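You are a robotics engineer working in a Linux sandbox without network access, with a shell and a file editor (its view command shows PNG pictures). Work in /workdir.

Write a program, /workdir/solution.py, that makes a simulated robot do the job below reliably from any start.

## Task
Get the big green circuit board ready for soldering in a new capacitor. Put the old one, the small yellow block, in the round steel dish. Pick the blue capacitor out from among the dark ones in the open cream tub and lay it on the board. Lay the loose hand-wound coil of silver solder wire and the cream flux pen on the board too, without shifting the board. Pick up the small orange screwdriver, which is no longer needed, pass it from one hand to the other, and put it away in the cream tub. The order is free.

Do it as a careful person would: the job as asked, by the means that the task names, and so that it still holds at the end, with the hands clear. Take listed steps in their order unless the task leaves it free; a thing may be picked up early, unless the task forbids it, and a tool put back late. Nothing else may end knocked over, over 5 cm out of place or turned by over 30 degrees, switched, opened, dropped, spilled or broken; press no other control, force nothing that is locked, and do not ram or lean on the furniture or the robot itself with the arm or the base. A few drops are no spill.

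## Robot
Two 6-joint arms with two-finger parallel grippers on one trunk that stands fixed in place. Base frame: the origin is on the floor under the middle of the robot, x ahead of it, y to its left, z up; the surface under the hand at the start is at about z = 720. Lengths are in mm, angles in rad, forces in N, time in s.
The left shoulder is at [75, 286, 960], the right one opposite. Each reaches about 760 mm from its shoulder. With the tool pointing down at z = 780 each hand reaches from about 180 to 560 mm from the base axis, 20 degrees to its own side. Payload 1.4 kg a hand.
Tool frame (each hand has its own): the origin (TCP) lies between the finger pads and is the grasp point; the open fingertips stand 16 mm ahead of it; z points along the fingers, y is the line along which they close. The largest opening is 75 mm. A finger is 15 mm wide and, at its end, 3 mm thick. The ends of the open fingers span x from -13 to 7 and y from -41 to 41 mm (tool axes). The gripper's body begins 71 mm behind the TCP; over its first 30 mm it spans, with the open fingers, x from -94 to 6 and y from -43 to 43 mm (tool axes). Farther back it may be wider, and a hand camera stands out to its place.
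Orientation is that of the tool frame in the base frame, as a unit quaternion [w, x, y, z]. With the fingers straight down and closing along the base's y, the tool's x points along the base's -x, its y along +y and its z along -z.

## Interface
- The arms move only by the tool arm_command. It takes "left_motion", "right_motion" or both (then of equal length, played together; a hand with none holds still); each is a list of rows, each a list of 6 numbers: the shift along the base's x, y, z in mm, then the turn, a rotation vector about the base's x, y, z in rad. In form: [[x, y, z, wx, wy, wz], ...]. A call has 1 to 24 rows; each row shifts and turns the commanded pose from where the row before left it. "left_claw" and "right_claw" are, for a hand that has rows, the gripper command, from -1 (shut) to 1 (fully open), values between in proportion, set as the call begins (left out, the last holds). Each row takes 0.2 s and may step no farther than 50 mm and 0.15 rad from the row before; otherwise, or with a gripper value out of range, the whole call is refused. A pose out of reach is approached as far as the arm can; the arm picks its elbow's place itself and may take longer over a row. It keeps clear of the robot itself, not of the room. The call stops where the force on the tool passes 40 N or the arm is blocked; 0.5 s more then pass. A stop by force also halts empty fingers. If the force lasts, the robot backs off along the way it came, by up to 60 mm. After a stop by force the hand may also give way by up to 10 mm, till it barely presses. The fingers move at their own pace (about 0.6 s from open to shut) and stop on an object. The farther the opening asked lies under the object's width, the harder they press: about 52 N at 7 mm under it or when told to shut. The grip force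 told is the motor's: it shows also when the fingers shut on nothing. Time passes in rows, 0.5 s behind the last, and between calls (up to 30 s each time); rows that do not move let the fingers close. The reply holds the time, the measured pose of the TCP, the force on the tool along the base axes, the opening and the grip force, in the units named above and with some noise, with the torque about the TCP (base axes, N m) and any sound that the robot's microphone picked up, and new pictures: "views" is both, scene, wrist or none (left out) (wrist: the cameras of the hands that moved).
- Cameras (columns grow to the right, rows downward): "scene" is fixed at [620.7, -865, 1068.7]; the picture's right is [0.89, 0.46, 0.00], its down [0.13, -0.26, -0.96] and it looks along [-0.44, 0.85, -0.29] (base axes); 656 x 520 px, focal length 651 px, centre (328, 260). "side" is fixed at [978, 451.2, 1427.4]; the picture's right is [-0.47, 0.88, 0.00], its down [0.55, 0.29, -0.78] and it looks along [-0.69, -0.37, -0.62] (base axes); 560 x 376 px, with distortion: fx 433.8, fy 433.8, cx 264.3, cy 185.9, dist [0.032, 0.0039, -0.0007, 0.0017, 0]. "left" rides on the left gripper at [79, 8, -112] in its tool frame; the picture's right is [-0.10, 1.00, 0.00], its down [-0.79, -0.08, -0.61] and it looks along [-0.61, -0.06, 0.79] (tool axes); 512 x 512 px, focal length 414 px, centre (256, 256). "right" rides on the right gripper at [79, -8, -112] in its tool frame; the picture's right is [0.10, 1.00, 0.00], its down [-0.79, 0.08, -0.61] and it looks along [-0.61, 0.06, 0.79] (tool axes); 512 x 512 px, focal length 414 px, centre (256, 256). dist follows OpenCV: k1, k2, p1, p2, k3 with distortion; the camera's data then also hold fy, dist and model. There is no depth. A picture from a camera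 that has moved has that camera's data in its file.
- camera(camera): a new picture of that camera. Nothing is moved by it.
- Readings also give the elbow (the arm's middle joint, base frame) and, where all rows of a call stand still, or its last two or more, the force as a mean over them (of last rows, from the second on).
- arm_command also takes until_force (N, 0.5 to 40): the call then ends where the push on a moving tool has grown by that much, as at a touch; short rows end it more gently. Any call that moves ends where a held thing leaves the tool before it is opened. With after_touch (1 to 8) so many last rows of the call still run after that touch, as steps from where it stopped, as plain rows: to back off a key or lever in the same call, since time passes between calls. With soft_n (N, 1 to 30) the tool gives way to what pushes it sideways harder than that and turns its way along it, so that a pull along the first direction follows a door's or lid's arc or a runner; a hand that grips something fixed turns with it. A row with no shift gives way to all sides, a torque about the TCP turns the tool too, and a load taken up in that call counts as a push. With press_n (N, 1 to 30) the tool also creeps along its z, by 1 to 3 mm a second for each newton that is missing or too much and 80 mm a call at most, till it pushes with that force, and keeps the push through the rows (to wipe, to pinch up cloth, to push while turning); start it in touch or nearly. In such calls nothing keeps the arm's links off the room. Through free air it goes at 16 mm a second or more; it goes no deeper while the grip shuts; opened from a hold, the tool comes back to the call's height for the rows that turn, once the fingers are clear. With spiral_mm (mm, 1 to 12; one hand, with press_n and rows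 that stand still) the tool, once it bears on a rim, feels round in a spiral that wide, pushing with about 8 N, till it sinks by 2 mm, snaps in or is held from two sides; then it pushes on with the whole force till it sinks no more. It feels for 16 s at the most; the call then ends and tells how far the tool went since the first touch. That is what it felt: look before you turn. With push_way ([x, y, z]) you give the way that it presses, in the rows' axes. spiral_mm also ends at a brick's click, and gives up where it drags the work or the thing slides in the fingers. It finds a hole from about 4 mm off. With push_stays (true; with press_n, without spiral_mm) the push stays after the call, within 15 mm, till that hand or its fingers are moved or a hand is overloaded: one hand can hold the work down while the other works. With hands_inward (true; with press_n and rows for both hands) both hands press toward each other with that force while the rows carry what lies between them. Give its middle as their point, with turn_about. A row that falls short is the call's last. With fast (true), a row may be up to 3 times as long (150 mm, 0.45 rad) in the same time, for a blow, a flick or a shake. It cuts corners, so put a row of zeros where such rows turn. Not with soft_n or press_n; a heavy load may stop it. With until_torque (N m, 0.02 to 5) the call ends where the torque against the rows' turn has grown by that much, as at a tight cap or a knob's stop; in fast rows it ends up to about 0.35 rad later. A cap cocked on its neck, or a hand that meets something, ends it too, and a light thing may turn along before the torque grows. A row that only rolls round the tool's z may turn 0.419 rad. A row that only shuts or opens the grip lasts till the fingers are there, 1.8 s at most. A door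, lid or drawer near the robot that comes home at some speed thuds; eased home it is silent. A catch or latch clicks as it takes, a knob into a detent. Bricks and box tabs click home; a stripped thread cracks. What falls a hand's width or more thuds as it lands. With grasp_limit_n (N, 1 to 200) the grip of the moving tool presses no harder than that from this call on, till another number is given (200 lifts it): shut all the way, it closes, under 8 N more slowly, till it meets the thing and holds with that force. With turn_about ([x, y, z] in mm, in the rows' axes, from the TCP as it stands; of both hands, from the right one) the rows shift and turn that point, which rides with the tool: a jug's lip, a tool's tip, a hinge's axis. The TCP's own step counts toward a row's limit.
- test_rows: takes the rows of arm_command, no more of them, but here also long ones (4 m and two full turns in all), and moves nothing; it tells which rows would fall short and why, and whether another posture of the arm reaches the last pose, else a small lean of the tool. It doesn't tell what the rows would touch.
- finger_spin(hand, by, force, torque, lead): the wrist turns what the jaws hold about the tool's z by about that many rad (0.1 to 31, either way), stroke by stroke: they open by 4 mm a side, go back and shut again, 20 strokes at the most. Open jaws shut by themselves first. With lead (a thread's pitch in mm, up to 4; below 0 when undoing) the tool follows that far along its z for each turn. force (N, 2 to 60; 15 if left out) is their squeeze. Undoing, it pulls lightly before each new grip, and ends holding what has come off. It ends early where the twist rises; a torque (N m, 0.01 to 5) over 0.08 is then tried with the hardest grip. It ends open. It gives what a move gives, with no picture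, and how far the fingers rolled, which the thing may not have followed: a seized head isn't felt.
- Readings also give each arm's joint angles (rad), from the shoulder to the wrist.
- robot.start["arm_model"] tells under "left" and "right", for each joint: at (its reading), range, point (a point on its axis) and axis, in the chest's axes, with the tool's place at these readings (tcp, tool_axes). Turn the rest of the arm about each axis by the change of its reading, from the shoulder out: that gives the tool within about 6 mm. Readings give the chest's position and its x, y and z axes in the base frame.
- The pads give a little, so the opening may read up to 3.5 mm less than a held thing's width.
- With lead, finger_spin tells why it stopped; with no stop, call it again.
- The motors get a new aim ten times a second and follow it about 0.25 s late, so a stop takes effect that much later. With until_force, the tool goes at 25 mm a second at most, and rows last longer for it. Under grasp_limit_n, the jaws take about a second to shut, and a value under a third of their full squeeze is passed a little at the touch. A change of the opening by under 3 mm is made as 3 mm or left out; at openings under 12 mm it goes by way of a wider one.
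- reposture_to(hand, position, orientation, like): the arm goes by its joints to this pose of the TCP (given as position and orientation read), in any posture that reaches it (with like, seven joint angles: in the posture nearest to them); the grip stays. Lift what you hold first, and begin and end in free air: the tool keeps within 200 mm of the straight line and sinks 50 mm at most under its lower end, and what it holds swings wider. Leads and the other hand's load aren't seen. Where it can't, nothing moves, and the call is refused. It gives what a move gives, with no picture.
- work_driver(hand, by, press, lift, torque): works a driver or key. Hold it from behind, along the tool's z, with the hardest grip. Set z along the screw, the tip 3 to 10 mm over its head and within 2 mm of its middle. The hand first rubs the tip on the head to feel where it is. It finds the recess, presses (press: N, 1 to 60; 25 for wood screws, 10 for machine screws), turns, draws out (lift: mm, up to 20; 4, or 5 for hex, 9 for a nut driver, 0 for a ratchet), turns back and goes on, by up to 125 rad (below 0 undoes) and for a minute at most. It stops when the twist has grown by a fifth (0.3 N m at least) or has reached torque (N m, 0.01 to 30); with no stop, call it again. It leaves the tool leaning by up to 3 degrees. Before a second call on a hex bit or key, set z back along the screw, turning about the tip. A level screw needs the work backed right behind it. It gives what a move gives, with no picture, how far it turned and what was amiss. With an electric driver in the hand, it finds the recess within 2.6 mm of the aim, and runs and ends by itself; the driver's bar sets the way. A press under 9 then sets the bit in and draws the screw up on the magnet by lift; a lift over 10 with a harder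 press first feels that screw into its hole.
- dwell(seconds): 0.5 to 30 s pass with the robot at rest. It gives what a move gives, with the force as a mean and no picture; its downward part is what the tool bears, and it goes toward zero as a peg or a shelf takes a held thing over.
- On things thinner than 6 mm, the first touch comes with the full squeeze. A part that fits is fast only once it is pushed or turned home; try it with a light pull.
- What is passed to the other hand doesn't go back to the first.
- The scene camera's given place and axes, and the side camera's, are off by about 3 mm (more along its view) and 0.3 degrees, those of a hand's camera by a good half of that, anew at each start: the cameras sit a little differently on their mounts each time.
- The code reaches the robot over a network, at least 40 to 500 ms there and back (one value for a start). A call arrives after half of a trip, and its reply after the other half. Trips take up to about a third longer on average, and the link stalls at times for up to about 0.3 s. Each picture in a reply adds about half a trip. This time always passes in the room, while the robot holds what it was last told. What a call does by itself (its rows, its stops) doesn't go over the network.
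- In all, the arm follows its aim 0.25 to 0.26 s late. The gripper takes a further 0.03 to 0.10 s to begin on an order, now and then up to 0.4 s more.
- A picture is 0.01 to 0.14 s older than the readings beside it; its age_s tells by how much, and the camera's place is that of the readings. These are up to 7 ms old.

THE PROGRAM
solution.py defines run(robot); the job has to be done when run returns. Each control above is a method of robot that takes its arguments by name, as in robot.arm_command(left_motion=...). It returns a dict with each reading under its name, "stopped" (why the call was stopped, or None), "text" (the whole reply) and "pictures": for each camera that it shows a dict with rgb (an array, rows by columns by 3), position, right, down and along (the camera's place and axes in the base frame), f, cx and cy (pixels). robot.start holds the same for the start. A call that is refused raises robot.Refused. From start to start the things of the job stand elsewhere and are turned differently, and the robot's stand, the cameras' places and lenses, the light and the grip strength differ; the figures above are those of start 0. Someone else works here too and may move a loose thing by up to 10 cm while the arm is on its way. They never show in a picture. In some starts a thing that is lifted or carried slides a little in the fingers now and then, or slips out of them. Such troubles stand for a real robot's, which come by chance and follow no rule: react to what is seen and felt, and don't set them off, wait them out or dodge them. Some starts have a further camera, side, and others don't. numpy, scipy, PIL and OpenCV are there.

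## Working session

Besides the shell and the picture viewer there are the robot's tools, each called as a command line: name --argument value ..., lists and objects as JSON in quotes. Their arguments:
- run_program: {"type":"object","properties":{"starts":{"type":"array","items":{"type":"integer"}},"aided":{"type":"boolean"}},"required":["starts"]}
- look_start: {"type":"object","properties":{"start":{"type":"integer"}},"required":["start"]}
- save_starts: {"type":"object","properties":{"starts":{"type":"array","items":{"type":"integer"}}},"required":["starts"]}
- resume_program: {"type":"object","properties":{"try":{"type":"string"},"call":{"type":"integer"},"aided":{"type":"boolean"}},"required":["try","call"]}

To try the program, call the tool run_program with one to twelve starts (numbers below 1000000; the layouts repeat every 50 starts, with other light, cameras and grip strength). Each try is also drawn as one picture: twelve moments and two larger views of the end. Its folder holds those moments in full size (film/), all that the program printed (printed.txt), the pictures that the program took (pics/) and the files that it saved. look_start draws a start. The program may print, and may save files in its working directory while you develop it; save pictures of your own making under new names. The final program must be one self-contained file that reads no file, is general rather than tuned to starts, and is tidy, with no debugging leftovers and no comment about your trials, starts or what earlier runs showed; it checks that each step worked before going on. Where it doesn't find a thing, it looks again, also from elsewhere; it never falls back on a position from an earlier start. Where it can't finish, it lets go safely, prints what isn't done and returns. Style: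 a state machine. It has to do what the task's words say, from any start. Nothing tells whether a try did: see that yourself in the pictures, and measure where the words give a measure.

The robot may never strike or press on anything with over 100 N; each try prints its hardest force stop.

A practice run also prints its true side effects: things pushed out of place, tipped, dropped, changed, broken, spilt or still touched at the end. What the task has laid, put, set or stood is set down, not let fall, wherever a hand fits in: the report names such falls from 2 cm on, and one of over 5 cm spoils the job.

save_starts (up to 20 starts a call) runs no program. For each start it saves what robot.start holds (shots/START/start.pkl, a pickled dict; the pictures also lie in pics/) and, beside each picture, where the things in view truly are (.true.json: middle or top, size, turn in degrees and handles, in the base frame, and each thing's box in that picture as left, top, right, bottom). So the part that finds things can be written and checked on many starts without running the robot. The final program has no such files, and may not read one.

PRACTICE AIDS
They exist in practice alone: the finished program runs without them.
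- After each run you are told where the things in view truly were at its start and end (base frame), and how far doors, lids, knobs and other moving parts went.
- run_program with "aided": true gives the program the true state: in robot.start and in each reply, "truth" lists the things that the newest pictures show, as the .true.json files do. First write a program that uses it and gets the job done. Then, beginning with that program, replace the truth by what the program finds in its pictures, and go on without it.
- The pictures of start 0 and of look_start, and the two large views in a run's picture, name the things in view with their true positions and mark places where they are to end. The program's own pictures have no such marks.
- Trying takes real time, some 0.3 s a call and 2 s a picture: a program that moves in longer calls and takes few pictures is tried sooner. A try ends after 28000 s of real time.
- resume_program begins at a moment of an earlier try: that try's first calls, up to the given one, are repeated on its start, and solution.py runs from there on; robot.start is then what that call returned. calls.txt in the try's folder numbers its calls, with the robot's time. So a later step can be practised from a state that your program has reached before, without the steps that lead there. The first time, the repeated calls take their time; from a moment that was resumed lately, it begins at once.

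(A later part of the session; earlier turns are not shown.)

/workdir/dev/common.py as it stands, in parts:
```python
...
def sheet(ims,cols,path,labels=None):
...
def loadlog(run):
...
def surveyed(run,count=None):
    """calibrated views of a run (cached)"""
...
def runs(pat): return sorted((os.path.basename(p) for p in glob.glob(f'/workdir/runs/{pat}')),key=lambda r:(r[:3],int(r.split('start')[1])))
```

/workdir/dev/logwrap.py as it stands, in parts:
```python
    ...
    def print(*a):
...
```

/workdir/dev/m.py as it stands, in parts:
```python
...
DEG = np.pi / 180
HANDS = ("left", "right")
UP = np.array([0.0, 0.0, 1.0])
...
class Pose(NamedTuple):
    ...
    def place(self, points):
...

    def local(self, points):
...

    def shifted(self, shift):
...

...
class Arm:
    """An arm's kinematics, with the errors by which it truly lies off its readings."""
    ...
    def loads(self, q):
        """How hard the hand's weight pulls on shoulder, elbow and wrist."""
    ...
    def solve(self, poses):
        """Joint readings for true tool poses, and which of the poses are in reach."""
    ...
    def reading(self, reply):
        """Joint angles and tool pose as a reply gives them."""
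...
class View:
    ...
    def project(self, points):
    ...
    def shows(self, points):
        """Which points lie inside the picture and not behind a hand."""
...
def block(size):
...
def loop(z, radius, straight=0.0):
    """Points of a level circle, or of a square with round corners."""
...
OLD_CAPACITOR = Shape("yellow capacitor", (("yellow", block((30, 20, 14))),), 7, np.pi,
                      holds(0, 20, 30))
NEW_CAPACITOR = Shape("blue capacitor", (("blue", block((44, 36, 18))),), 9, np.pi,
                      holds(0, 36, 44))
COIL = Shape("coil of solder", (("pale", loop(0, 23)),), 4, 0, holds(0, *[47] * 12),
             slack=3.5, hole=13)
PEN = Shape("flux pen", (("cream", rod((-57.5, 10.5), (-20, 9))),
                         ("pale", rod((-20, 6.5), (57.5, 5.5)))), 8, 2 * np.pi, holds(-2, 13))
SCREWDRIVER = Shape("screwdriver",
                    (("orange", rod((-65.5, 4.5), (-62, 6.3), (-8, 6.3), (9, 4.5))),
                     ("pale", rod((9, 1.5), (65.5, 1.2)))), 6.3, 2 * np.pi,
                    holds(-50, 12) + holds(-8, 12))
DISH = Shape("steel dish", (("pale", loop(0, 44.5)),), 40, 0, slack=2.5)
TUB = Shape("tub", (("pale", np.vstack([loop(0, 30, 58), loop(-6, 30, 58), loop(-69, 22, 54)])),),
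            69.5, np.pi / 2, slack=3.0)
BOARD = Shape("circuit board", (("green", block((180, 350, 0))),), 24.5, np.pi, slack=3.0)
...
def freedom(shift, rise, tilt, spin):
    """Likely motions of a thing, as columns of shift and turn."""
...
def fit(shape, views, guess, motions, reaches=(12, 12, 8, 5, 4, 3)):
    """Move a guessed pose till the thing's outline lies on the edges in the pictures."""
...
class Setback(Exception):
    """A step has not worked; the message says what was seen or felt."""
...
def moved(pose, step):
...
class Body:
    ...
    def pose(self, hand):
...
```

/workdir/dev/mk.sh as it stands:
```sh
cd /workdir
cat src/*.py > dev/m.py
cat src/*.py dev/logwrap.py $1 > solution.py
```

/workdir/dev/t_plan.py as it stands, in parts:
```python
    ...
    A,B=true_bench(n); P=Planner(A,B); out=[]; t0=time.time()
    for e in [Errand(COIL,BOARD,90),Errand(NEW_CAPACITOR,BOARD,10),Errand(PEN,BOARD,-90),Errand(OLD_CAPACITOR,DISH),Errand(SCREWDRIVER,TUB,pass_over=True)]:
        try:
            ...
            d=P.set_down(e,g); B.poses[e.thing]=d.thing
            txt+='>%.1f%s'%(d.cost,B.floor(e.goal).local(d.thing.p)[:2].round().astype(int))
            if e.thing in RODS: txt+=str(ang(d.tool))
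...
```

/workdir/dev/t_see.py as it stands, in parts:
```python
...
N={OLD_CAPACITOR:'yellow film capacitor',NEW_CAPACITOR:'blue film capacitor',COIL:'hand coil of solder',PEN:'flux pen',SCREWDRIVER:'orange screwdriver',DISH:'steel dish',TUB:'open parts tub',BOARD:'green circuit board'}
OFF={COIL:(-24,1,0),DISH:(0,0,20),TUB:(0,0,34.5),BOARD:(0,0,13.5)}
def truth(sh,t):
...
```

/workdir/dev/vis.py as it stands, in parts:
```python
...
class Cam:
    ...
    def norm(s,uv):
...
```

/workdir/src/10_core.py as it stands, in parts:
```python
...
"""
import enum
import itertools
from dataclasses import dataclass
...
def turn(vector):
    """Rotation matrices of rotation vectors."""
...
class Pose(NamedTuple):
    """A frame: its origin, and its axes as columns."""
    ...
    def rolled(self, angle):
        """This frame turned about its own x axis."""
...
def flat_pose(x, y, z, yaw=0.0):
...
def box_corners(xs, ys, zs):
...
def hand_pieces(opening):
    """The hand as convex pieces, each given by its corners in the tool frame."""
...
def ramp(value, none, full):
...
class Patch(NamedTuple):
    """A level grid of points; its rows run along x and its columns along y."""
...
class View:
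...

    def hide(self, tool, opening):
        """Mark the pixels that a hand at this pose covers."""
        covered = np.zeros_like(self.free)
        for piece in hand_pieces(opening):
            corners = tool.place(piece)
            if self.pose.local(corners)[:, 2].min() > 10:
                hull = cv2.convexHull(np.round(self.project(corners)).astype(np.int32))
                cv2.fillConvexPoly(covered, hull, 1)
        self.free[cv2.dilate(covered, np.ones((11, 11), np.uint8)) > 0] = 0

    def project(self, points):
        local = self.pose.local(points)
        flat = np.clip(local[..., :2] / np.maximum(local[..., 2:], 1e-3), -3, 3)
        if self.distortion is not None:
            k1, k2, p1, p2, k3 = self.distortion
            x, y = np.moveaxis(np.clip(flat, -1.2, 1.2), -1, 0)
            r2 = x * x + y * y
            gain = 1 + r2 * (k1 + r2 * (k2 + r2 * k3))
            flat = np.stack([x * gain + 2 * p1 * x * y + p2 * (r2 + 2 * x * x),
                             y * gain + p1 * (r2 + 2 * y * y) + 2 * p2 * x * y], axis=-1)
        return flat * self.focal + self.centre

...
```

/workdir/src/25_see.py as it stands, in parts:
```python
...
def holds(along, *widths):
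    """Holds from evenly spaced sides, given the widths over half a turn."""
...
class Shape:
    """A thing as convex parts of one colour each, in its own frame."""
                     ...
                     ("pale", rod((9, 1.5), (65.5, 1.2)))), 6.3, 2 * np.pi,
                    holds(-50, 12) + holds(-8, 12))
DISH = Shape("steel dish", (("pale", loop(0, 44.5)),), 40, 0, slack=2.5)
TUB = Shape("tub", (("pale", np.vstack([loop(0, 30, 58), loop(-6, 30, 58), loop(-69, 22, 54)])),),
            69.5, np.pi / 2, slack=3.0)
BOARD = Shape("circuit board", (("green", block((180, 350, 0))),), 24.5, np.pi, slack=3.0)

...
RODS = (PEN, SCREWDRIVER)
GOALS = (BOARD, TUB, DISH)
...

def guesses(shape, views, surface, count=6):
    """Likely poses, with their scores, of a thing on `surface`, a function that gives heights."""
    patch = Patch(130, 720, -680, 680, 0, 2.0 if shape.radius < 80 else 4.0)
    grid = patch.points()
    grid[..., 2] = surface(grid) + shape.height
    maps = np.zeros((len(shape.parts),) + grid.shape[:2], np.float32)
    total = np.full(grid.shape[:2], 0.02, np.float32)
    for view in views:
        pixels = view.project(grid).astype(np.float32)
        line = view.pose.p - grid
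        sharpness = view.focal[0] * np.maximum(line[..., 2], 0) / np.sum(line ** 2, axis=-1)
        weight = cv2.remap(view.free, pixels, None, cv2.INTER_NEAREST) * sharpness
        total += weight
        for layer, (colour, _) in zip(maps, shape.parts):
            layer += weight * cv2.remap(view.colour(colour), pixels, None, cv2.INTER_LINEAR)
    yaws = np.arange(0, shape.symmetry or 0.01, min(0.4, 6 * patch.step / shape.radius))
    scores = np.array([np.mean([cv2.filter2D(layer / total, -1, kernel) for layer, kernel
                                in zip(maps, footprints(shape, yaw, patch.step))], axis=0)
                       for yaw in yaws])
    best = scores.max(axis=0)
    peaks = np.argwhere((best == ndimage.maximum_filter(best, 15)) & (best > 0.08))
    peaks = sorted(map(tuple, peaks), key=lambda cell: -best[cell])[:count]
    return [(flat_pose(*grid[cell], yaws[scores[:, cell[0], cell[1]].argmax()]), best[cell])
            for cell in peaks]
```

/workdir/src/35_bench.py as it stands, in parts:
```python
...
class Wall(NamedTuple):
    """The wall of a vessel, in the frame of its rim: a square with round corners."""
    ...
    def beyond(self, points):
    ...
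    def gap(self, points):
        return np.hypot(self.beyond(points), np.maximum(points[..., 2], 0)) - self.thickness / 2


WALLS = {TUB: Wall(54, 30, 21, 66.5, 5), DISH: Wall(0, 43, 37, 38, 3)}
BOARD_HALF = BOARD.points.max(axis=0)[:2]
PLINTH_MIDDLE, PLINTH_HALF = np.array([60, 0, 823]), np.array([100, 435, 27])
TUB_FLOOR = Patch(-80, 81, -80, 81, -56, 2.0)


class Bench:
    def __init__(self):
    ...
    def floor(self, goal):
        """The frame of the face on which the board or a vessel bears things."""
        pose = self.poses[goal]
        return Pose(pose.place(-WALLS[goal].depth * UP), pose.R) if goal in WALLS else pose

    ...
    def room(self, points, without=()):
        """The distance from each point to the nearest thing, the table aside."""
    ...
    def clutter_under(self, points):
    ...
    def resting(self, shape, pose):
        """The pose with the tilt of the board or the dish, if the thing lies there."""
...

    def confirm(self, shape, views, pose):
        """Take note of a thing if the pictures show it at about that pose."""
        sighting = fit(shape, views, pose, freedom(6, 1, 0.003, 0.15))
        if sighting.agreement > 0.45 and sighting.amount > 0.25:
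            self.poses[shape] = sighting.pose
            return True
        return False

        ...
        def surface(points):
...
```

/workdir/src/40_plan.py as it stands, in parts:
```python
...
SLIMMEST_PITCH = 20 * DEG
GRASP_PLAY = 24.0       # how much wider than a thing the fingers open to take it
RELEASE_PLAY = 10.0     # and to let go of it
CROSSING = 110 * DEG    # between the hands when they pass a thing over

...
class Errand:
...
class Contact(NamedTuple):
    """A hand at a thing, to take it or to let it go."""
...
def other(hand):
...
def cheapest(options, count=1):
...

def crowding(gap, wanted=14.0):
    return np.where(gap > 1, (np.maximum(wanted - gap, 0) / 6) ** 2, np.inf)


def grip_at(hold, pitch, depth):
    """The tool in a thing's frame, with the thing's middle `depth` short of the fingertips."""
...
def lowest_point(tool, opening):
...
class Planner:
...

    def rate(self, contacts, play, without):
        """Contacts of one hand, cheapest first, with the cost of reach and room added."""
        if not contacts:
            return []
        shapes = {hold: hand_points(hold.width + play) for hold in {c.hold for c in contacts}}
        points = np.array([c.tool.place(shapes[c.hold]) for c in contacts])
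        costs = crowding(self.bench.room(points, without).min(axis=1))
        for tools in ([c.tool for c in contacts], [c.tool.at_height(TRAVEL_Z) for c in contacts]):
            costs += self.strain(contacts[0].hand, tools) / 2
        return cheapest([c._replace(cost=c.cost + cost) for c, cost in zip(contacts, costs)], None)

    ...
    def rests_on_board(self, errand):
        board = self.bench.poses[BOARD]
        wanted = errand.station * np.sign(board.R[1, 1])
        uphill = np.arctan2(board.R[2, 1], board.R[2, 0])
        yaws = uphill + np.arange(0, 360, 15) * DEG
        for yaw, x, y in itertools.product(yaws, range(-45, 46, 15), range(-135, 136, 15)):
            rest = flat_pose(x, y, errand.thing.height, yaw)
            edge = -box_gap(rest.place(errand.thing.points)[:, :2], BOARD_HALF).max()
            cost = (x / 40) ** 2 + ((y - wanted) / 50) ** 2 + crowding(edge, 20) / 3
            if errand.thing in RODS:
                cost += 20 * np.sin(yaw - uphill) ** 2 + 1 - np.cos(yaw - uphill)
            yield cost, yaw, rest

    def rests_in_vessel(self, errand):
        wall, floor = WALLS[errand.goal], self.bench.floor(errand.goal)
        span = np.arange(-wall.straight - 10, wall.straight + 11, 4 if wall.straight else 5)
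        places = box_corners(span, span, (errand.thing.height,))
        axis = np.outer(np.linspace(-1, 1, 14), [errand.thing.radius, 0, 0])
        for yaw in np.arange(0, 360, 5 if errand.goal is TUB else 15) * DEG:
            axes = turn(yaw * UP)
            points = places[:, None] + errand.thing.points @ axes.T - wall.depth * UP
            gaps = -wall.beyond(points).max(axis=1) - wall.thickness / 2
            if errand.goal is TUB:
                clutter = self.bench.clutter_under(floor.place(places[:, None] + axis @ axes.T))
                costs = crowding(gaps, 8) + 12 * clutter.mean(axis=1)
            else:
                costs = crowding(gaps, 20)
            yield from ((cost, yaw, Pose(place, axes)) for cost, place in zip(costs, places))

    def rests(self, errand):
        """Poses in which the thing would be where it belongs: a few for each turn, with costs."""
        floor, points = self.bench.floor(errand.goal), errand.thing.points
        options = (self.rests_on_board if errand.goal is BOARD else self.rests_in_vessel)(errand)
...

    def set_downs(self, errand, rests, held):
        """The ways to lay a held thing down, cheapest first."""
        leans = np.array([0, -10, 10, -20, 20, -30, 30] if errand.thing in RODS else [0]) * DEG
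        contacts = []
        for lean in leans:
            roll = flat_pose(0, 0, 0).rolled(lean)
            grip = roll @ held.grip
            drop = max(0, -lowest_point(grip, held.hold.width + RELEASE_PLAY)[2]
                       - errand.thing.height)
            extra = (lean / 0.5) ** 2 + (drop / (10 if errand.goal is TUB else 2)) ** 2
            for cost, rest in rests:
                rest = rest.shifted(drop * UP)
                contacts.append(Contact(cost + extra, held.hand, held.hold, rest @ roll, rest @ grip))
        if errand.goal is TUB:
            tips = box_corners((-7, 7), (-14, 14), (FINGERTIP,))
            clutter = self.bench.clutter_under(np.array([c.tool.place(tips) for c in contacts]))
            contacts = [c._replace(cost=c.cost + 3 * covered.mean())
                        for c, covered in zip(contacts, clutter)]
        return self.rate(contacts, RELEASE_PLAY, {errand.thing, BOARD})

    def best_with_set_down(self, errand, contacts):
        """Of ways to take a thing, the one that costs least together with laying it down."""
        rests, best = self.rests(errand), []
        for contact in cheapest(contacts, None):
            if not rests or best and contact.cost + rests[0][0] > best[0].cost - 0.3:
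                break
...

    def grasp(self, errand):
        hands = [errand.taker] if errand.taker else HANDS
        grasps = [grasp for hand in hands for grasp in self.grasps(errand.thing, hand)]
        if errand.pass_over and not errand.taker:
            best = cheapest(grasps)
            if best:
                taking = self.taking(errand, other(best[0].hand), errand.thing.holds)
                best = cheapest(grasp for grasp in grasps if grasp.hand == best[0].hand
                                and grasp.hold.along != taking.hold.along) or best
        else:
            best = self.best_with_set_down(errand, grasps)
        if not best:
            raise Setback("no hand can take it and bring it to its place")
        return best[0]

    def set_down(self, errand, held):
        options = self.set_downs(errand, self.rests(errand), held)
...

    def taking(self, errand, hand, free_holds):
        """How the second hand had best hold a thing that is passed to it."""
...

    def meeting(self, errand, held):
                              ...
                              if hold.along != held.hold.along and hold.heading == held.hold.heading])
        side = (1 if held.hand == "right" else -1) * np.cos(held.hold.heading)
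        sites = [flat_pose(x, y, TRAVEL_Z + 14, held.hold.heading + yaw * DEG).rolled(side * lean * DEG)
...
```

View /workdir/dev/a.png

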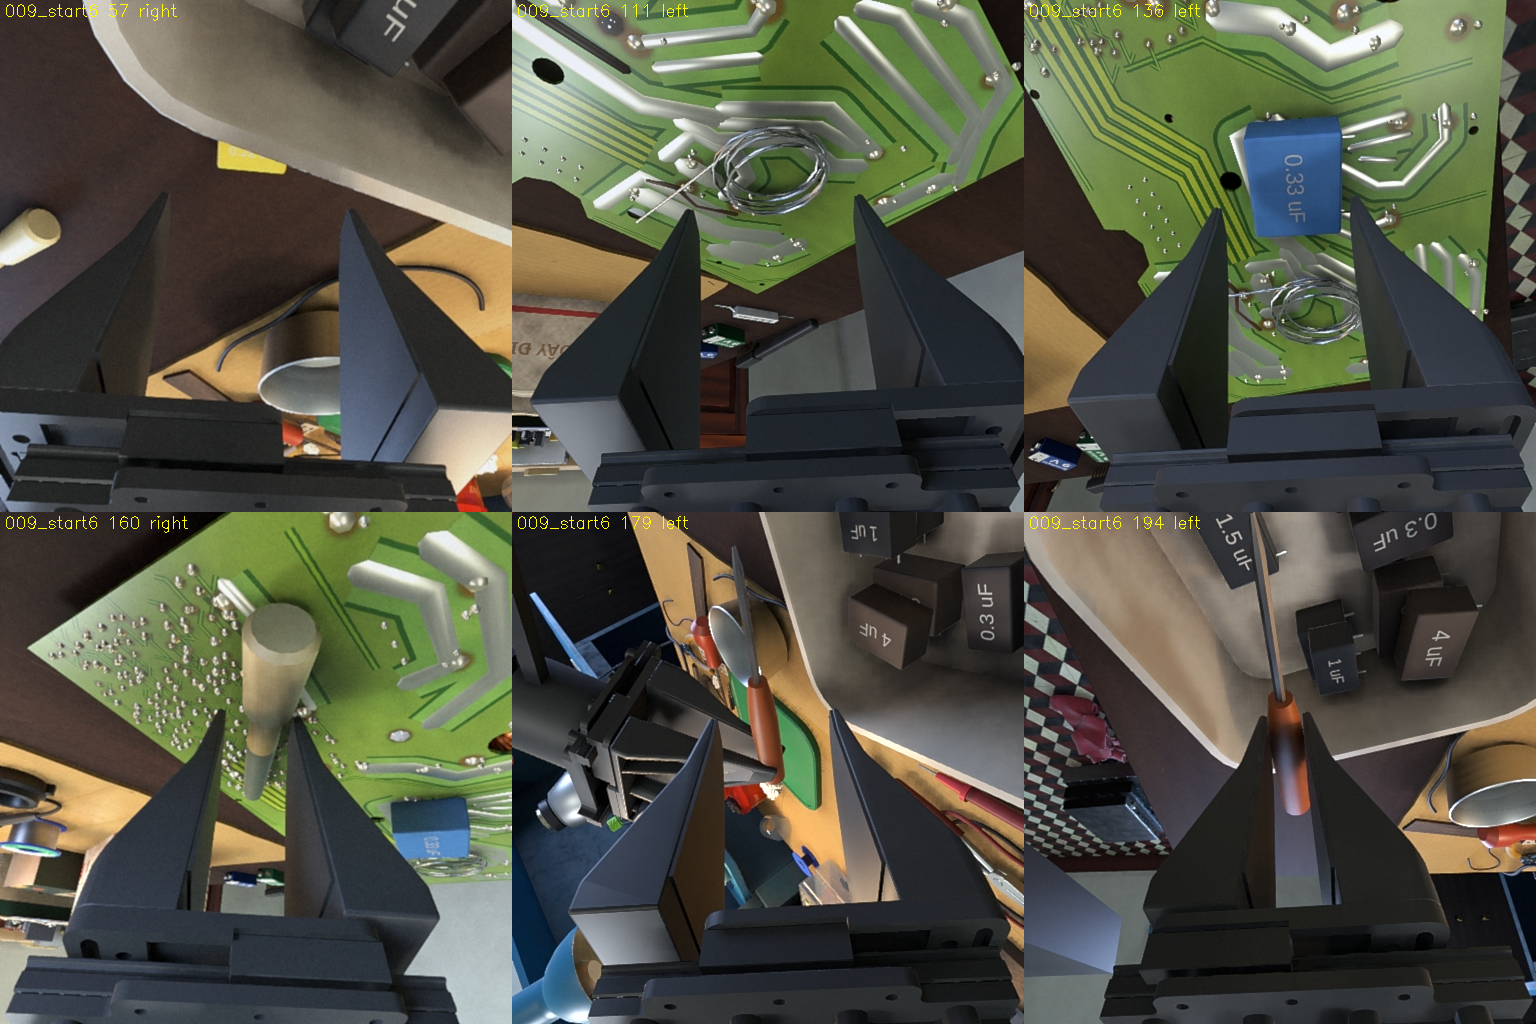

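```bash
cd /workdir/dev && cat > lag2.py <<'E'
from tr import *
D=[]
for run in runs('009*')+runs('007*'):
    L=loadlog(run); A={h:Arm(h,L[0][2]) for h in HANDS}; cmd={h:A[h].reading(L[0][2])[1] for h in HANDS}; prev={h:A[h].reading(L[0][2])[0] for h in HANDS}
    for a in A.values(): a.limits[0,2]=0.2; a.limits+=[[-.06],[.06]]
    for n,k,r in L:
        if n!='arm_command': continue
        if r['stopped']: break
        for h in HANDS:
            q,P=A[h].reading(r)
            if h+'_motion' in k:
                for row in k[h+'_motion']: cmd[h]=moved(cmd[h],np.array(row))
                (qc,qr),ok=A[h].solve([cmd[h],P])
                if ok.all(): D.append(np.r_[int(run.split('start')[1])+100*(run[:3]=='009'),h=='right',q-prev[h],qc-qr,A[h].loads(q)])
            prev[h]=q
D=np.array(D); ims=[]
for j in range(6):
    im=np.full((400,400,3),255,np.uint8); cv2.line(im,(0,200),(400,200),(0,0,0)); cv2.line(im,(200,0),(200,400),(0,0,0))
    for y in (100,300): cv2.line(im,(0,y),(400,y),(200,200,200))
    for d in D:
        col={101:(255,0,0),106:(0,0,255)}.get(d[0],(0,160,0))
        cv2.circle(im,(int(200+35*np.arcsinh(d[2+j]/DEG)),int(200-100*d[8+j]/DEG)),2+int(d[1]),col,1)
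    ims.append(im)
for j,l in((1,0),(2,1)):
    im=np.full((400,400,3),255,np.uint8); cv2.line(im,(0,200),(400,200),(0,0,0))
    for d in D:
        if abs(d[2+j])>0.5*DEG: cv2.circle(im,(int(200*abs(d[14+l])),int(200-100*d[8+j]/DEG)),2+int(d[1]),{101:(255,0,0),106:(0,0,255)}.get(d[0],(0,160,0)),1)
    ims.append(im)
sheet(ims,4,'a.png')
E
python lag2.py
```

```text
(no output)
```

View /workdir/dev/a.png

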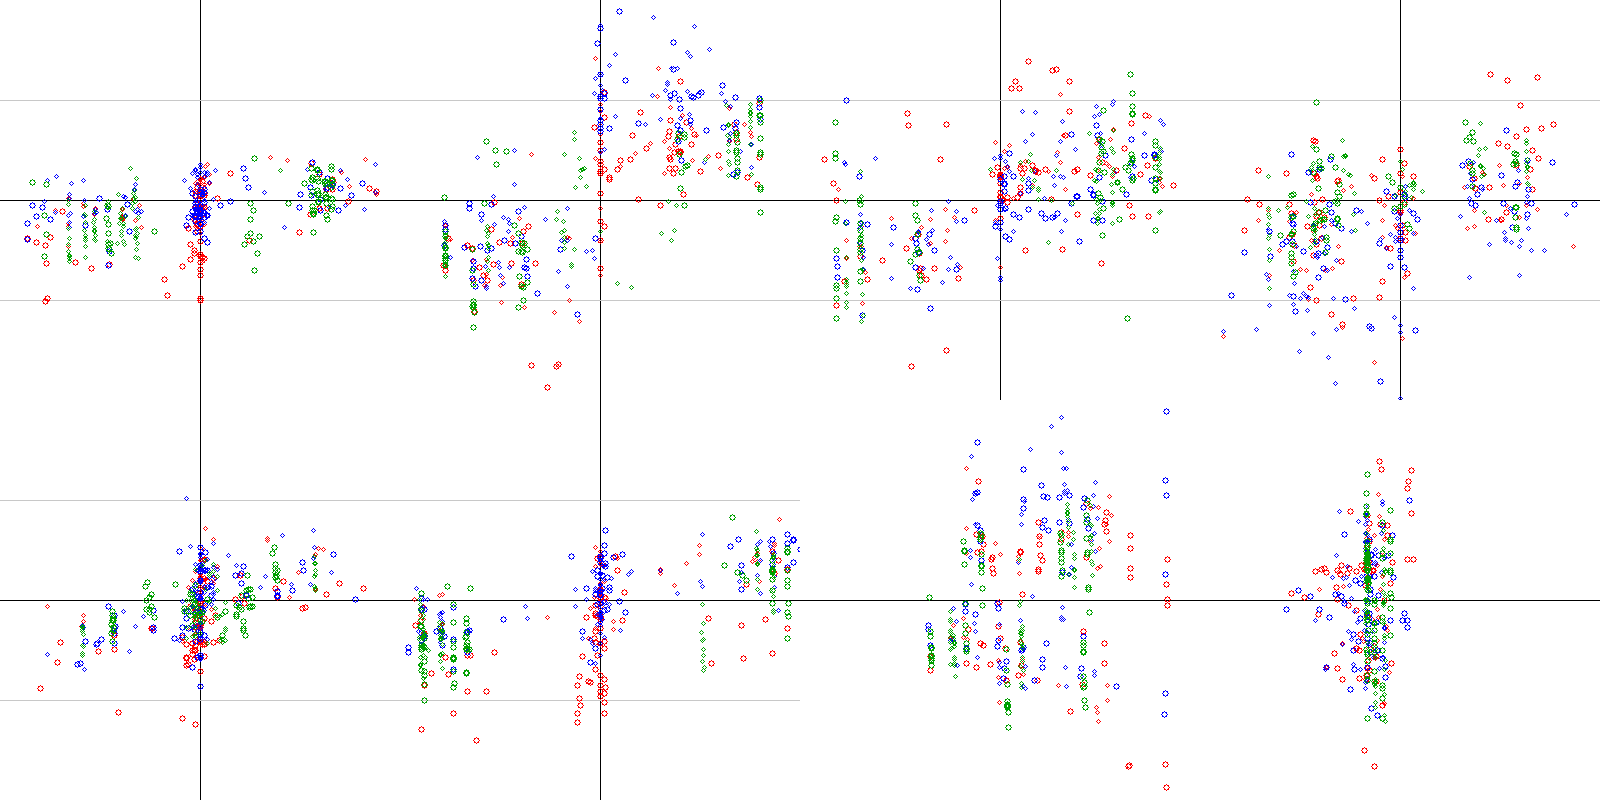

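```bash
cd /workdir/dev && cat > t_x.py <<'E'
from common import *; from m import *; from t_see import *
ims=[]
for r in runs('007*')[:6]:
    b,V,t=surveyed(r); T=truth(TUB,t)
    B=truth(NEW_CAPACITOR,t); T=T.shifted(fit(NEW_CAPACITOR,V,B,freedom(10,5,0.001,0.1)).pose.p-B.p)
    P=T.place(block((150,150,0)))
    W=sorted(V,key=lambda v:-v.shows(P).mean()/np.linalg.norm(v.pose.p-T.p))[:1]
    if r[-1] in '02': W=[v for v in V if v.name=='scene']
    for v in W:
        c=v.project(T.p-20*UP); s=2.5*np.linalg.norm(v.pose.p-T.p)/v.focal[0]
        M=np.array([[s,0,280-s*c[0]],[0,s,280-s*c[1]]]); im=cv2.warpAffine(v.rgb,M,(560,560))
        for ring,col in ((loop(0,30,58),(255,0,0)),(loop(0,27.5,54),(0,255,0)),(loop(-66.5,18.5,54),(0,0,255)),(loop(-69,22,54),(255,0,255))):
            for p in v.project(T.place(ring))@M[:,:2].T+M[:,2]: cv2.circle(im,tuple(p.round().astype(int).tolist()),2,col,-1)
        ims.append(im)
sheet(ims,3,'a.png')
E
python t_x.py
```

```text
(no output)
```

View /workdir/dev/a.png

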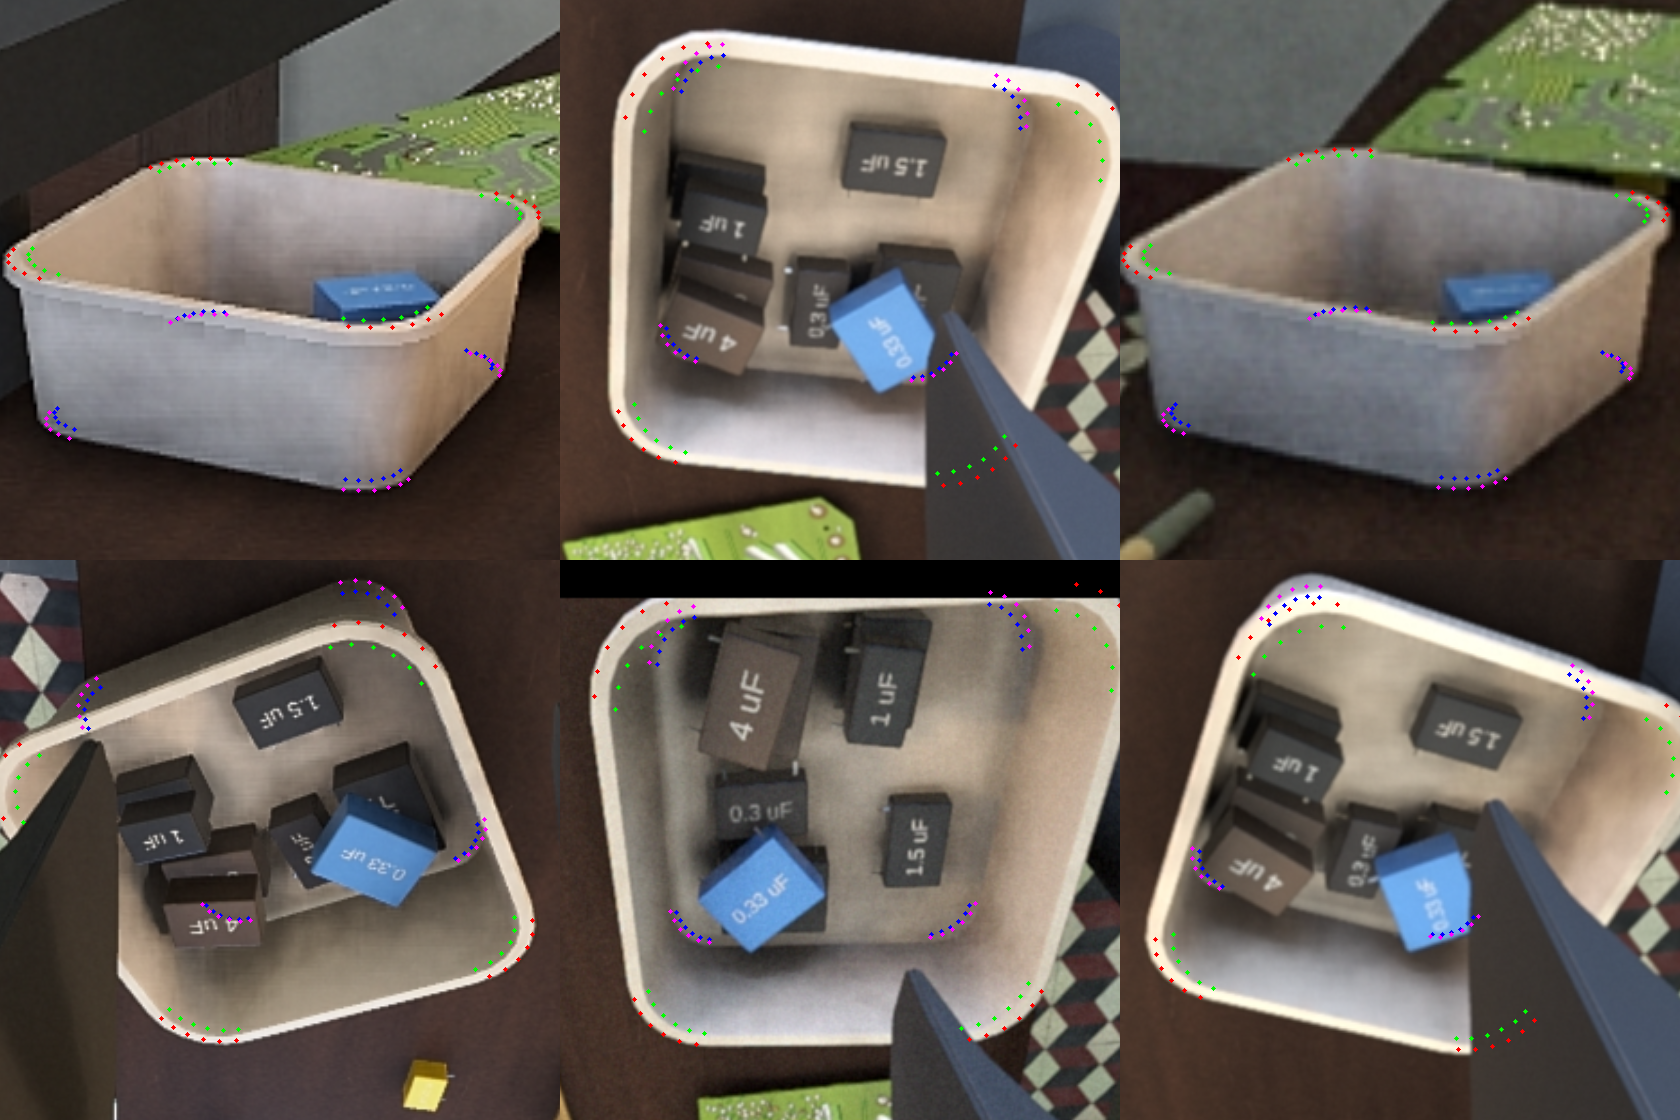

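```bash
cd /workdir/dev && cat > t_x.py <<'E'
from common import *; from m import *; from t_see import *
import dataclasses as dc
D=[]
for r in runs('007*')+runs('009*'):
    b,V,t=surveyed(r,18)
    g=np.mean([fit(s,V,truth(s,t),freedom(10,5,0.001,0.1)).pose.p-truth(s,t).p for s in (NEW_CAPACITOR,OLD_CAPACITOR,SCREWDRIVER)],0)
    D.append((V,t,g))
def test(sh,parts,name,tilt=0.001):
    s2=dc.replace(sh,parts=parts or sh.parts,slack=1.0); R=[]
    for V,t,g in D:
        T=truth(sh,t); S=fit(s2,V,T,freedom(20,5,tilt,0.2)); R.append(np.r_[T.local(S.pose.p-g),100*S.agreement,100*(T.R.T@S.pose.R[:,2])[:2]])
    print(name,np.mean(R,0),np.std(R,0))
for a,r,c in ((88,30,76),(89.5,30,77),(90.5,30,77),(89.5,27,77),(89,25,77),(88.5,24,77),(89,25,78.5)):
    test(TUB,(("pale", np.vstack([loop(0, r, a-r), loop(-5, r, a-r), loop(-69, 20, c-20)])),),(a,r,c))
for r in (44.5,44,43.5): test(DISH,(("pale",loop(0,r)),),r,0.1)
test(DISH,(("pale",np.vstack([loop(0,44),loop(-38,38)])),),'full',0.1)
for w,l in ((180,350),(178,349),(177,348)): test(BOARD,(("green",block((w,l,0))),),(w,l),0.1)
for s in (COIL,PEN,SCREWDRIVER,OLD_CAPACITOR,NEW_CAPACITOR): test(s,None,s.name)
print([round(g[2],1) for V,t,g in D])
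E
python t_x.py
```

```text
(88, 30, 76) [ 0.3  0.5  2.4 55.9 -0.   0. ] [0.9 1.3 0.7 6.8 0.  0. ]
(89.5, 30, 77) [ 0.6  0.1  1.  63.6 -0.  -0. ] [0.4 0.8 0.5 2.6 0.  0. ]
(90.5, 30, 77) [ 0.9 -0.1 -0.2 57.8  0.  -0. ] [0.4 1.  0.6 2.8 0.  0. ]
(89.5, 27, 77) [ 0.7  0.1  1.  58.6  0.  -0. ] [0.4 1.  0.6 4.4 0.  0. ]
(89, 25, 77) [ 0.6  0.3  1.7 56.8  0.  -0. ] [0.5 1.1 0.7 4.3 0.  0. ]
(88.5, 24, 77) [ 0.5  0.4  2.3 53.4 -0.   0. ] [0.7 1.2 0.8 4.9 0.  0. ]
(89, 25, 78.5) [ 0.7  0.1  2.1 51.8 -0.  -0. ] [0.7 1.2 0.9 2.6 0.  0. ]
44.5 [ 0.1  0.1 -2.1 78.9 -0.7 -0.3] [0.9 0.7 0.4 8.2 5.4 2.7]
44 [-0.1  0.2 -1.8 69.  -1.2 -0.1] [1.  0.8 0.6 7.7 6.  3.5]
43.5 [-0.2  0.4 -1.5 60.8 -1.7  0.1] [1.1 1.1 0.8 6.6 6.5 4.4]
full [-0.  -0.   0.3 48.9  1.   0.1] [1.  0.9 1.2 6.5 3.4 2.9]
(180, 350) [-1.5 -1.  -1.7 52.2 -3.3 -7.4] [1.8 3.9 1.6 6.  3.7 0.5]
(178, 349) [-1.7 -1.2 -0.7 56.8 -3.3 -7.8] [1.4 3.6 1.5 3.5 2.3 0.4]
(177, 348) [-1.7 -1.4 -0.2 58.7 -3.3 -7.9] [1.3 3.4 1.5 3.9 1.7 0.4]
coil of solder [-1.2 -2.  -0.1 47.  -0.  -0. ] [2.5 1.5 2.1 4.9 0.  0. ]
flux pen [ 0.3 -0.5  1.  60.4  0.   0. ] [1.2 0.7 0.8 8.1 0.  0. ]
screwdriver [ 0.3 -0.   0.7 85.7  0.  -0. ] [0.6 0.7 0.8 7.6 0.  0. ]
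yellow capacitor [-0.   0.1 -0.1 82.6 -0.  -0. ] [0.6 0.5 0.5 8.1 0.  0. ]
blue capacitor [-0.5 -0.5 -0.6 57.8 -0.   0. ] [1.  0.8 0.7 7.7 0.  0. ]
[np.float64(-0.3), np.float64(1.0), np.float64(-2.2), np.float64(-2.3), np.float64(-4.5), np.float64(1.2), np.float64(-2.9), np.float64(-0.4), np.float64(0.1), np.float64(-1.2), np.float64(2.8), np.float64(-1.0)]
```

```bash
cd /workdir/src && python - <<'E'
s=open('10_core.py').read()
s=s.replace("import enum\n","import copy\nimport enum\n")
old=s[s.index('    def hide(self'):s.index('    def project(')]
new='''    def cover(self, corners, margin):
        """The pixels that a convex body covers, and so many more around them."""
        covered = np.zeros_like(self.free)
        local = self.pose.local(corners)
        if local[:, 2].max() > 20:
            pixels = self.project(self.pose.place(np.maximum(local, [-np.inf, -np.inf, 20])))
            cv2.fillConvexPoly(covered, cv2.convexHull(np.round(pixels).astype(np.int32)), 1)
        return cv2.dilate(covered, np.ones((2 * margin + 1,) * 2, np.uint8))

    def hide(self, tool, opening):
        """Mark the pixels that a hand at this pose covers."""
        for piece in hand_pieces(opening):
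            self.free &= ~self.cover(tool.place(piece), 5)

'''
s=s.replace(old,new)
open('10_core.py','w').write(s)

s=open('25_see.py').read()
s=s.replace("holds(-50, 12) + holds(-8, 12)","holds(-50, 12) + holds(-14, 12)")
s=s.replace('''(("pale", loop(0, 44.5)),), 40, 0''','''(("pale", loop(0, 44.5)),), 38, 0''')
s=s.replace('''TUB = Shape("tub", (("pale", np.vstack([loop(0, 30, 58), loop(-6, 30, 58), loop(-69, 22, 54)])),),''','''TUB = Shape("tub", (("pale", np.vstack([loop(0, 31, 59), loop(-5, 31, 59), loop(-69, 20, 57)])),),''')
s=s.replace("block((180, 350, 0))","block((177, 348, 0))")
old=s[s.index('def guesses'):s.index('    maps = np.zeros')]
new='''def guesses(shape, views, area, surface, count=5):
    """Likely poses, with their scores, of a thing in an area (x from, to; y from, to).
    `surface` is a function that gives the height of what it would lie on."""
    patch = Patch(*area, 0, 2.0 if shape.radius < 80 else 4.0)
    grid = patch.points()
    grid[..., 2] = surface(grid) + shape.height
'''
s=s.replace(old,new)
open('25_see.py','w').write(s)

s=open('35_bench.py').read()
s=s.replace("WALLS = {TUB: Wall(54, 30, 21, 66.5, 5), DISH: Wall(0, 43, 37, 38, 3)}",
"WALLS = {TUB: Wall(57, 29, 18.5, 66.5, 5), DISH: Wall(0, 43, 37, 34, 3)}\nSOLDER_JOINTS = 3.0     # how far they stand out from the board's face\nWORK_AREA = (130, 720, -680, 680)")
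s=s.replace('''        return Pose(pose.place(-WALLS[goal].depth * UP), pose.R) if goal in WALLS else pose''','''        return Pose(pose.place((-WALLS[goal].depth if goal in WALLS else SOLDER_JOINTS) * UP), pose.R)''')
old=s[s.index('    def confirm('):]
new='''    def screened(self, views, shape, support):
        """The views as far as the vessels' walls let them show a thing on that support."""
        views = [copy.copy(view) for view in views]
        for view, vessel in itertools.product(views, WALLS.keys() & self.poses.keys() - {shape}):
            wall, pose = WALLS[vessel], self.poses[vessel]
            if vessel is support:
                view.free = view.free & view.cover(pose.place(wall.mouth()), 0)
            elif support not in WALLS:
                view.free = view.free & ~view.cover(pose.place(wall.hull()), 2)
        return views

    def sight(self, shape, views, guess, motions):
        support = None if shape in GOALS else self.support(guess.p)
        return fit(shape, self.screened(views, shape, support), self.resting(shape, guess), motions)

    def confirm(self, shape, views):
        """Tells whether the pictures show a thing about where it is believed, and notes where."""
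        sighting = self.sight(shape, views, self.poses[shape], freedom(6, 1, 0, 0.15))
        seen = sighting.agreement > 0.45 and sighting.amount > 0.25
        if seen:
            self.poses[shape] = sighting.pose
        return seen

    def candidates(self, shape, views):
        if shape in GOALS:
            yield from guesses(shape, views, WORK_AREA, lambda _: self.level)
            return
        yield from guesses(shape, self.screened(views, shape, None), WORK_AREA, self.ground)
        for vessel, heap in ((DISH, 0), (TUB, 0), (TUB, 20)):
            if vessel in self.poses:
                x, y, z = self.floor(vessel).p
                area = np.repeat([x, y], 2) + vessel.radius * np.array([-1, 1, -1, 1])
                yield from guesses(shape, self.screened(views, shape, vessel), area,
                                   lambda _: z + heap, count=1)

    def search(self, shape, views):
        """Tells whether the pictures show a thing anywhere, and notes where."""
        found = []
        for guess, score in self.candidates(shape, views):
            rise = 15 if shape not in GOALS and self.support(guess.p) is TUB else 4
            motions = freedom(20, rise, 0.1 * (shape in (BOARD, DISH)), 0.5)
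            sighting = self.sight(shape, views, guess, motions)
            if sighting.agreement > 0.45 and sighting.amount > 0.8:
                found.append((score * sighting.agreement, sighting.pose, motions))
        if found:
            _, pose, motions = max(found, key=lambda entry: entry[0])
            self.poses[shape] = self.sight(shape, views, pose, motions).pose
        return bool(found)


'''
s=s.replace(old,new)
s=s.replace('''- self.thickness / 2

''','''- self.thickness / 2

    def mouth(self):
        return loop(0, self.rim_radius - self.thickness, self.straight)

    def hull(self):
        return np.vstack([loop(0, self.rim_radius + self.thickness, self.straight),
                          loop(-self.depth, self.floor_radius + self.thickness, self.straight)])

''')
open('35_bench.py','w').write(s)

s=open('40_plan.py').read()
s=s.replace('''def crowding(gap, wanted=14.0):
    return np.where(gap > 1, (np.maximum(wanted - gap, 0) / 6) ** 2, np.inf)''','''def crowding(gap, wanted):
    """The cost of a gap that is narrower than wanted."""
    return np.where(gap > 0, 4 * ramp(gap, wanted, 0) ** 2, np.inf)''')
s=s.replace("def rate(self, contacts, play, without):","def rate(self, contacts, play, without, room=14):")
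s=s.replace("crowding(self.bench.room(points, without).min(axis=1))","crowding(self.bench.room(points, without).min(axis=1), room)")
s=s.replace("crowding(edge, 20) / 3","crowding(edge, 20)")
old=s[s.index('    def rests_in_vessel'):s.index('    def rests(self')]
new='''    def rests_in_vessel(self, errand):
        wall, floor = WALLS[errand.goal], self.bench.floor(errand.goal)
        span = np.arange(-wall.straight - 9, wall.straight + 10, 3)
        places = box_corners(span, span, (errand.thing.height,))
        axis = np.outer(np.linspace(-1, 1, 14), [errand.thing.radius, 0, 0])
        for yaw in np.arange(0, 360, 5 if errand.goal is TUB else 15) * DEG:
            axes = turn(yaw * UP)
            points = places[:, None] + errand.thing.points @ axes.T - wall.depth * UP
            gaps = -wall.beyond(points).max(axis=1) - wall.thickness / 2
            if errand.goal is TUB:
                clutter = self.bench.clutter_under(floor.place(places[:, None] + axis @ axes.T))
                costs = crowding(gaps + 1, 8) / 2 + 20 * clutter.mean(axis=1)
            else:
                costs = crowding(gaps, 20)
            yield from ((cost, yaw, Pose(place, axes)) for cost, place in zip(costs, places))

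'''
s=s.replace(old,new)
old=s[s.index('    def set_downs'):s.index('    def best_with')]
new='''    def set_downs(self, errand, rests, held):
        """The ways to lay a held thing down, cheapest first."""
        leans = np.array([0, -10, 10, -20, 20, -30, 30] if errand.thing in RODS else [0]) * DEG
        contacts = []
        for lean in leans:
            roll = flat_pose(0, 0, 0).rolled(lean)
            grip = roll @ held.grip
            tips = lowest_point(grip, held.hold.width + RELEASE_PLAY)[2] + errand.thing.height
            fall = RELEASE_GAP - min(tips, 0)
            extra = (lean / 0.5) ** 2 + (fall / (10 if errand.goal is TUB else 3)) ** 2
            for cost, rest in rests:
                rest = rest.shifted(fall * UP)
                contacts.append(Contact(cost + extra, held.hand, held.hold, rest @ roll, rest @ grip))
        if errand.goal is not TUB:
            return self.rate(contacts, GRASP_PLAY, {errand.thing, BOARD})
        tips = box_corners((-14, 7), (-16, 16), (8,))
        clutter = self.bench.clutter_under(np.array([c.tool.place(tips) for c in contacts]))
        contacts = [c._replace(cost=c.cost + 6 * covered.max())
                    for c, covered in zip(contacts, clutter)]
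        return self.rate(contacts, RELEASE_PLAY, {errand.thing, BOARD}, room=7)

'''
s=s.replace(old,new)
s=s.replace("RELEASE_PLAY = 10.0     # and to let go of it\n","RELEASE_PLAY = 7.0      # and, in the tub, to let go of it\nRELEASE_GAP = 2.0       # left under a thing, so that the hand does not press on its support\n")
s=s.replace("contact.cost + rests[0][0] > best[0].cost - 0.3","contact.cost + rests[0][0] > best[0].cost - 0.8")
old=s[s.index('    def grasp(self'):s.index('    def set_down(self')]
new='''    def grasp(self, errand):
        hands = [errand.taker] if errand.taker else HANDS
        grasps = [grasp for hand in hands for grasp in self.grasps(errand.thing, hand)]
        rests = self.rests(errand)
        if errand.pass_over and not errand.taker:
            firsts = {(grasp.hand, grasp.hold): grasp for grasp in reversed(grasps)}.values()
            best = cheapest(grasp._replace(cost=grasp.cost + taking.cost)
                            for grasp in firsts for taking in self.taking(errand, rests, grasp))
        else:
            best = self.best_with_set_down(errand, rests, grasps)
        if not best:
            raise Setback("no hand can take it and bring it to its place")
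        return best[0]

'''
s=s.replace(old,new)
s=s.replace("def best_with_set_down(self, errand, contacts):","def best_with_set_down(self, errand, rests, contacts):").replace("rests, best = self.rests(errand), []","best = []")
old=s[s.index('    def taking(self'):s.index('        side = (1 if')]
new='''    def taking(self, errand, rests, given):
        """How the other hand had best take a rod over, as a list of one or none."""
        return self.best_with_set_down(errand, rests, [
            Contact(((pitch - SLIMMEST_PITCH) / 0.25) ** 2, other(given.hand), hold,
                    flat_pose(0, 0, 0), grip_at(hold, pitch, 10))
            for hold in errand.thing.holds for pitch in np.array([10, 20, 30]) * DEG
            if hold.along != given.hold.along and hold.heading == given.hold.heading])

    def meeting(self, errand, held):
        """The giver's pose and the taker's contact for passing a rod over."""
        takings = self.taking(errand, self.rests(errand), held)
        if not takings:
            raise Setback("the other hand cannot bring it to its place")
        taking = takings[0]
'''
s=s.replace(old,new)
open('40_plan.py','w').write(s)
s=open('../dev/t_plan.py').read()
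s=s.replace("for e in [Errand(COIL","for e in [e for e in [Errand(COIL").replace("pass_over=True)]:","pass_over=True)] if len(sys.argv)<4 or e.thing.name[:3] in sys.argv[3]]:")
s=s.replace("B.floor(e.goal).local(d.thing.p)[:2]","B.floor(e.goal).local(d.thing.place([d.hold.along,0,0]))")
open('../dev/t_plan.py','w').write(s)
E
cd ../dev; sed -i 's/DISH:(0,0,20)/DISH:(0,0,18)/' t_see.py; sh mk.sh; export OMP_NUM_THREADS=1; (timeout 550 python t_plan.py 0 18 scr > o1.txt 2>&1 & timeout 550 python t_plan.py 18 36 scr > o2.txt 2>&1; wait); paste o1.txt o2.txt
```

```text
0 r5.7[18 10 0] -50>4.7[ 56 -53 16][-93 10 -10] 10s	18 r3.3[-41 20 0] -50>2.5[56 50 16][-80 10 10] 12s
1 r6.3[6 0 0] -14>4.7[50 20 16][-173 10 10] 11s	19 r3.7[82 20 0] -14>3.3[52 17 17][-99 20 -10] 13s
2 r3.6[40 20 0] -14>3.3[52 17 17][-95 20 -10] 12s	20 r3.7[-39 20 0] -14>2.9[55 20 16][-35 10 10] 10s
3 r5.5[45 20 0] -50>4.7[ 56 -53 16][-16 10 -10] 11s	21 r5.2[-96 20 -8] -50>2.5[56 50 16][-88 10 10] 11s
4 r7.3[-131 10 -8] -50>3.6[56 50 17][-146 20 -10] 11s	22 r3.6[-30 20 0] -14>3.3[52 17 17][ 12 20 -10] 9s
5 r3.7[-129 20 0] -14>3.3[52 17 17][-84 20 -10] 12s	23 r4.1[-43 20 0] -14>3.8[52 17 17][-158 20 -10] 10s
6 r3.6[63 20 0] -14>3.3[52 17 17][-57 20 -10] 11s	24 r3.3[84 20 0] -50>2.5[56 50 16][-88 10 10] 13s
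7 r4.1[-62 20 0] -50>3.2[56 50 16][-162 10 10] 14s	25 r5.5[-45 20 0] -50>4.7[ 56 -53 16][-101 10 -10] 11s
8 r7.2[ 5 10 0] -14>6.7[40 21 15][-51 20 0] 13s	26 r5.1[19 20 0] -50>4.3[ 48 -55 18][-95 30 10] 14s
9 r4.5[-53 20 0] -14>4.2[55 20 17][ -9 20 -10] 13s	27 r3.6[-57 20 0] -14>3.3[52 17 17][ 3 20 -10] 13s
10 r3.6[-5 20 0] -14>3.3[52 17 17][ 18 20 -10] 12s	28 r5.5[ 1 20 0] -50>4.7[ 56 -53 16][ -5 10 -10] 13s
11 r3.3[-69 20 0] -50>2.5[56 50 16][ 0 10 10] 14s	29 r5.5[ 2 20 0] -50>4.7[ 56 -53 16][ -5 10 -10] 11s
12 r4.4[42 20 0] -14>4.1[52 17 17][-158 20 -10] 14s	30 r4.1[-70 20 0] -14>3.3[55 20 16][-167 10 10] 13s
13 r4.7[58 20 0] -14>3.9[55 20 16][-171 10 -10] 13s	31 r3.6[-91 20 0] -14>3.3[52 17 17][-64 20 -10] 12s
14 r3.3[-16 20 0] -50>2.6[56 50 16][14 10 10] 10s	32 r5.1[-89 20 0] -50>4.3[ 48 -55 18][-17 30 10] 12s
15 r3.3[79 20 0] -50>2.5[56 50 16][-87 10 10] 12s	33 r6.3[7 0 0] -50>4.7[ 56 -53 16][-72 10 -10] 9s
16 r3.3[-44 20 0] -50>2.5[56 50 16][-90 10 10] 10s	34 r3.6[12 20 0] -14>3.3[52 17 17][-82 20 -10] 9s
17 r4.2[83 10 0] -14>3.0[55 20 16][15 10 10] 14s	35 r3.6[45 20 0] -14>3.3[52 17 17][ -3 20 -10] 13s
```

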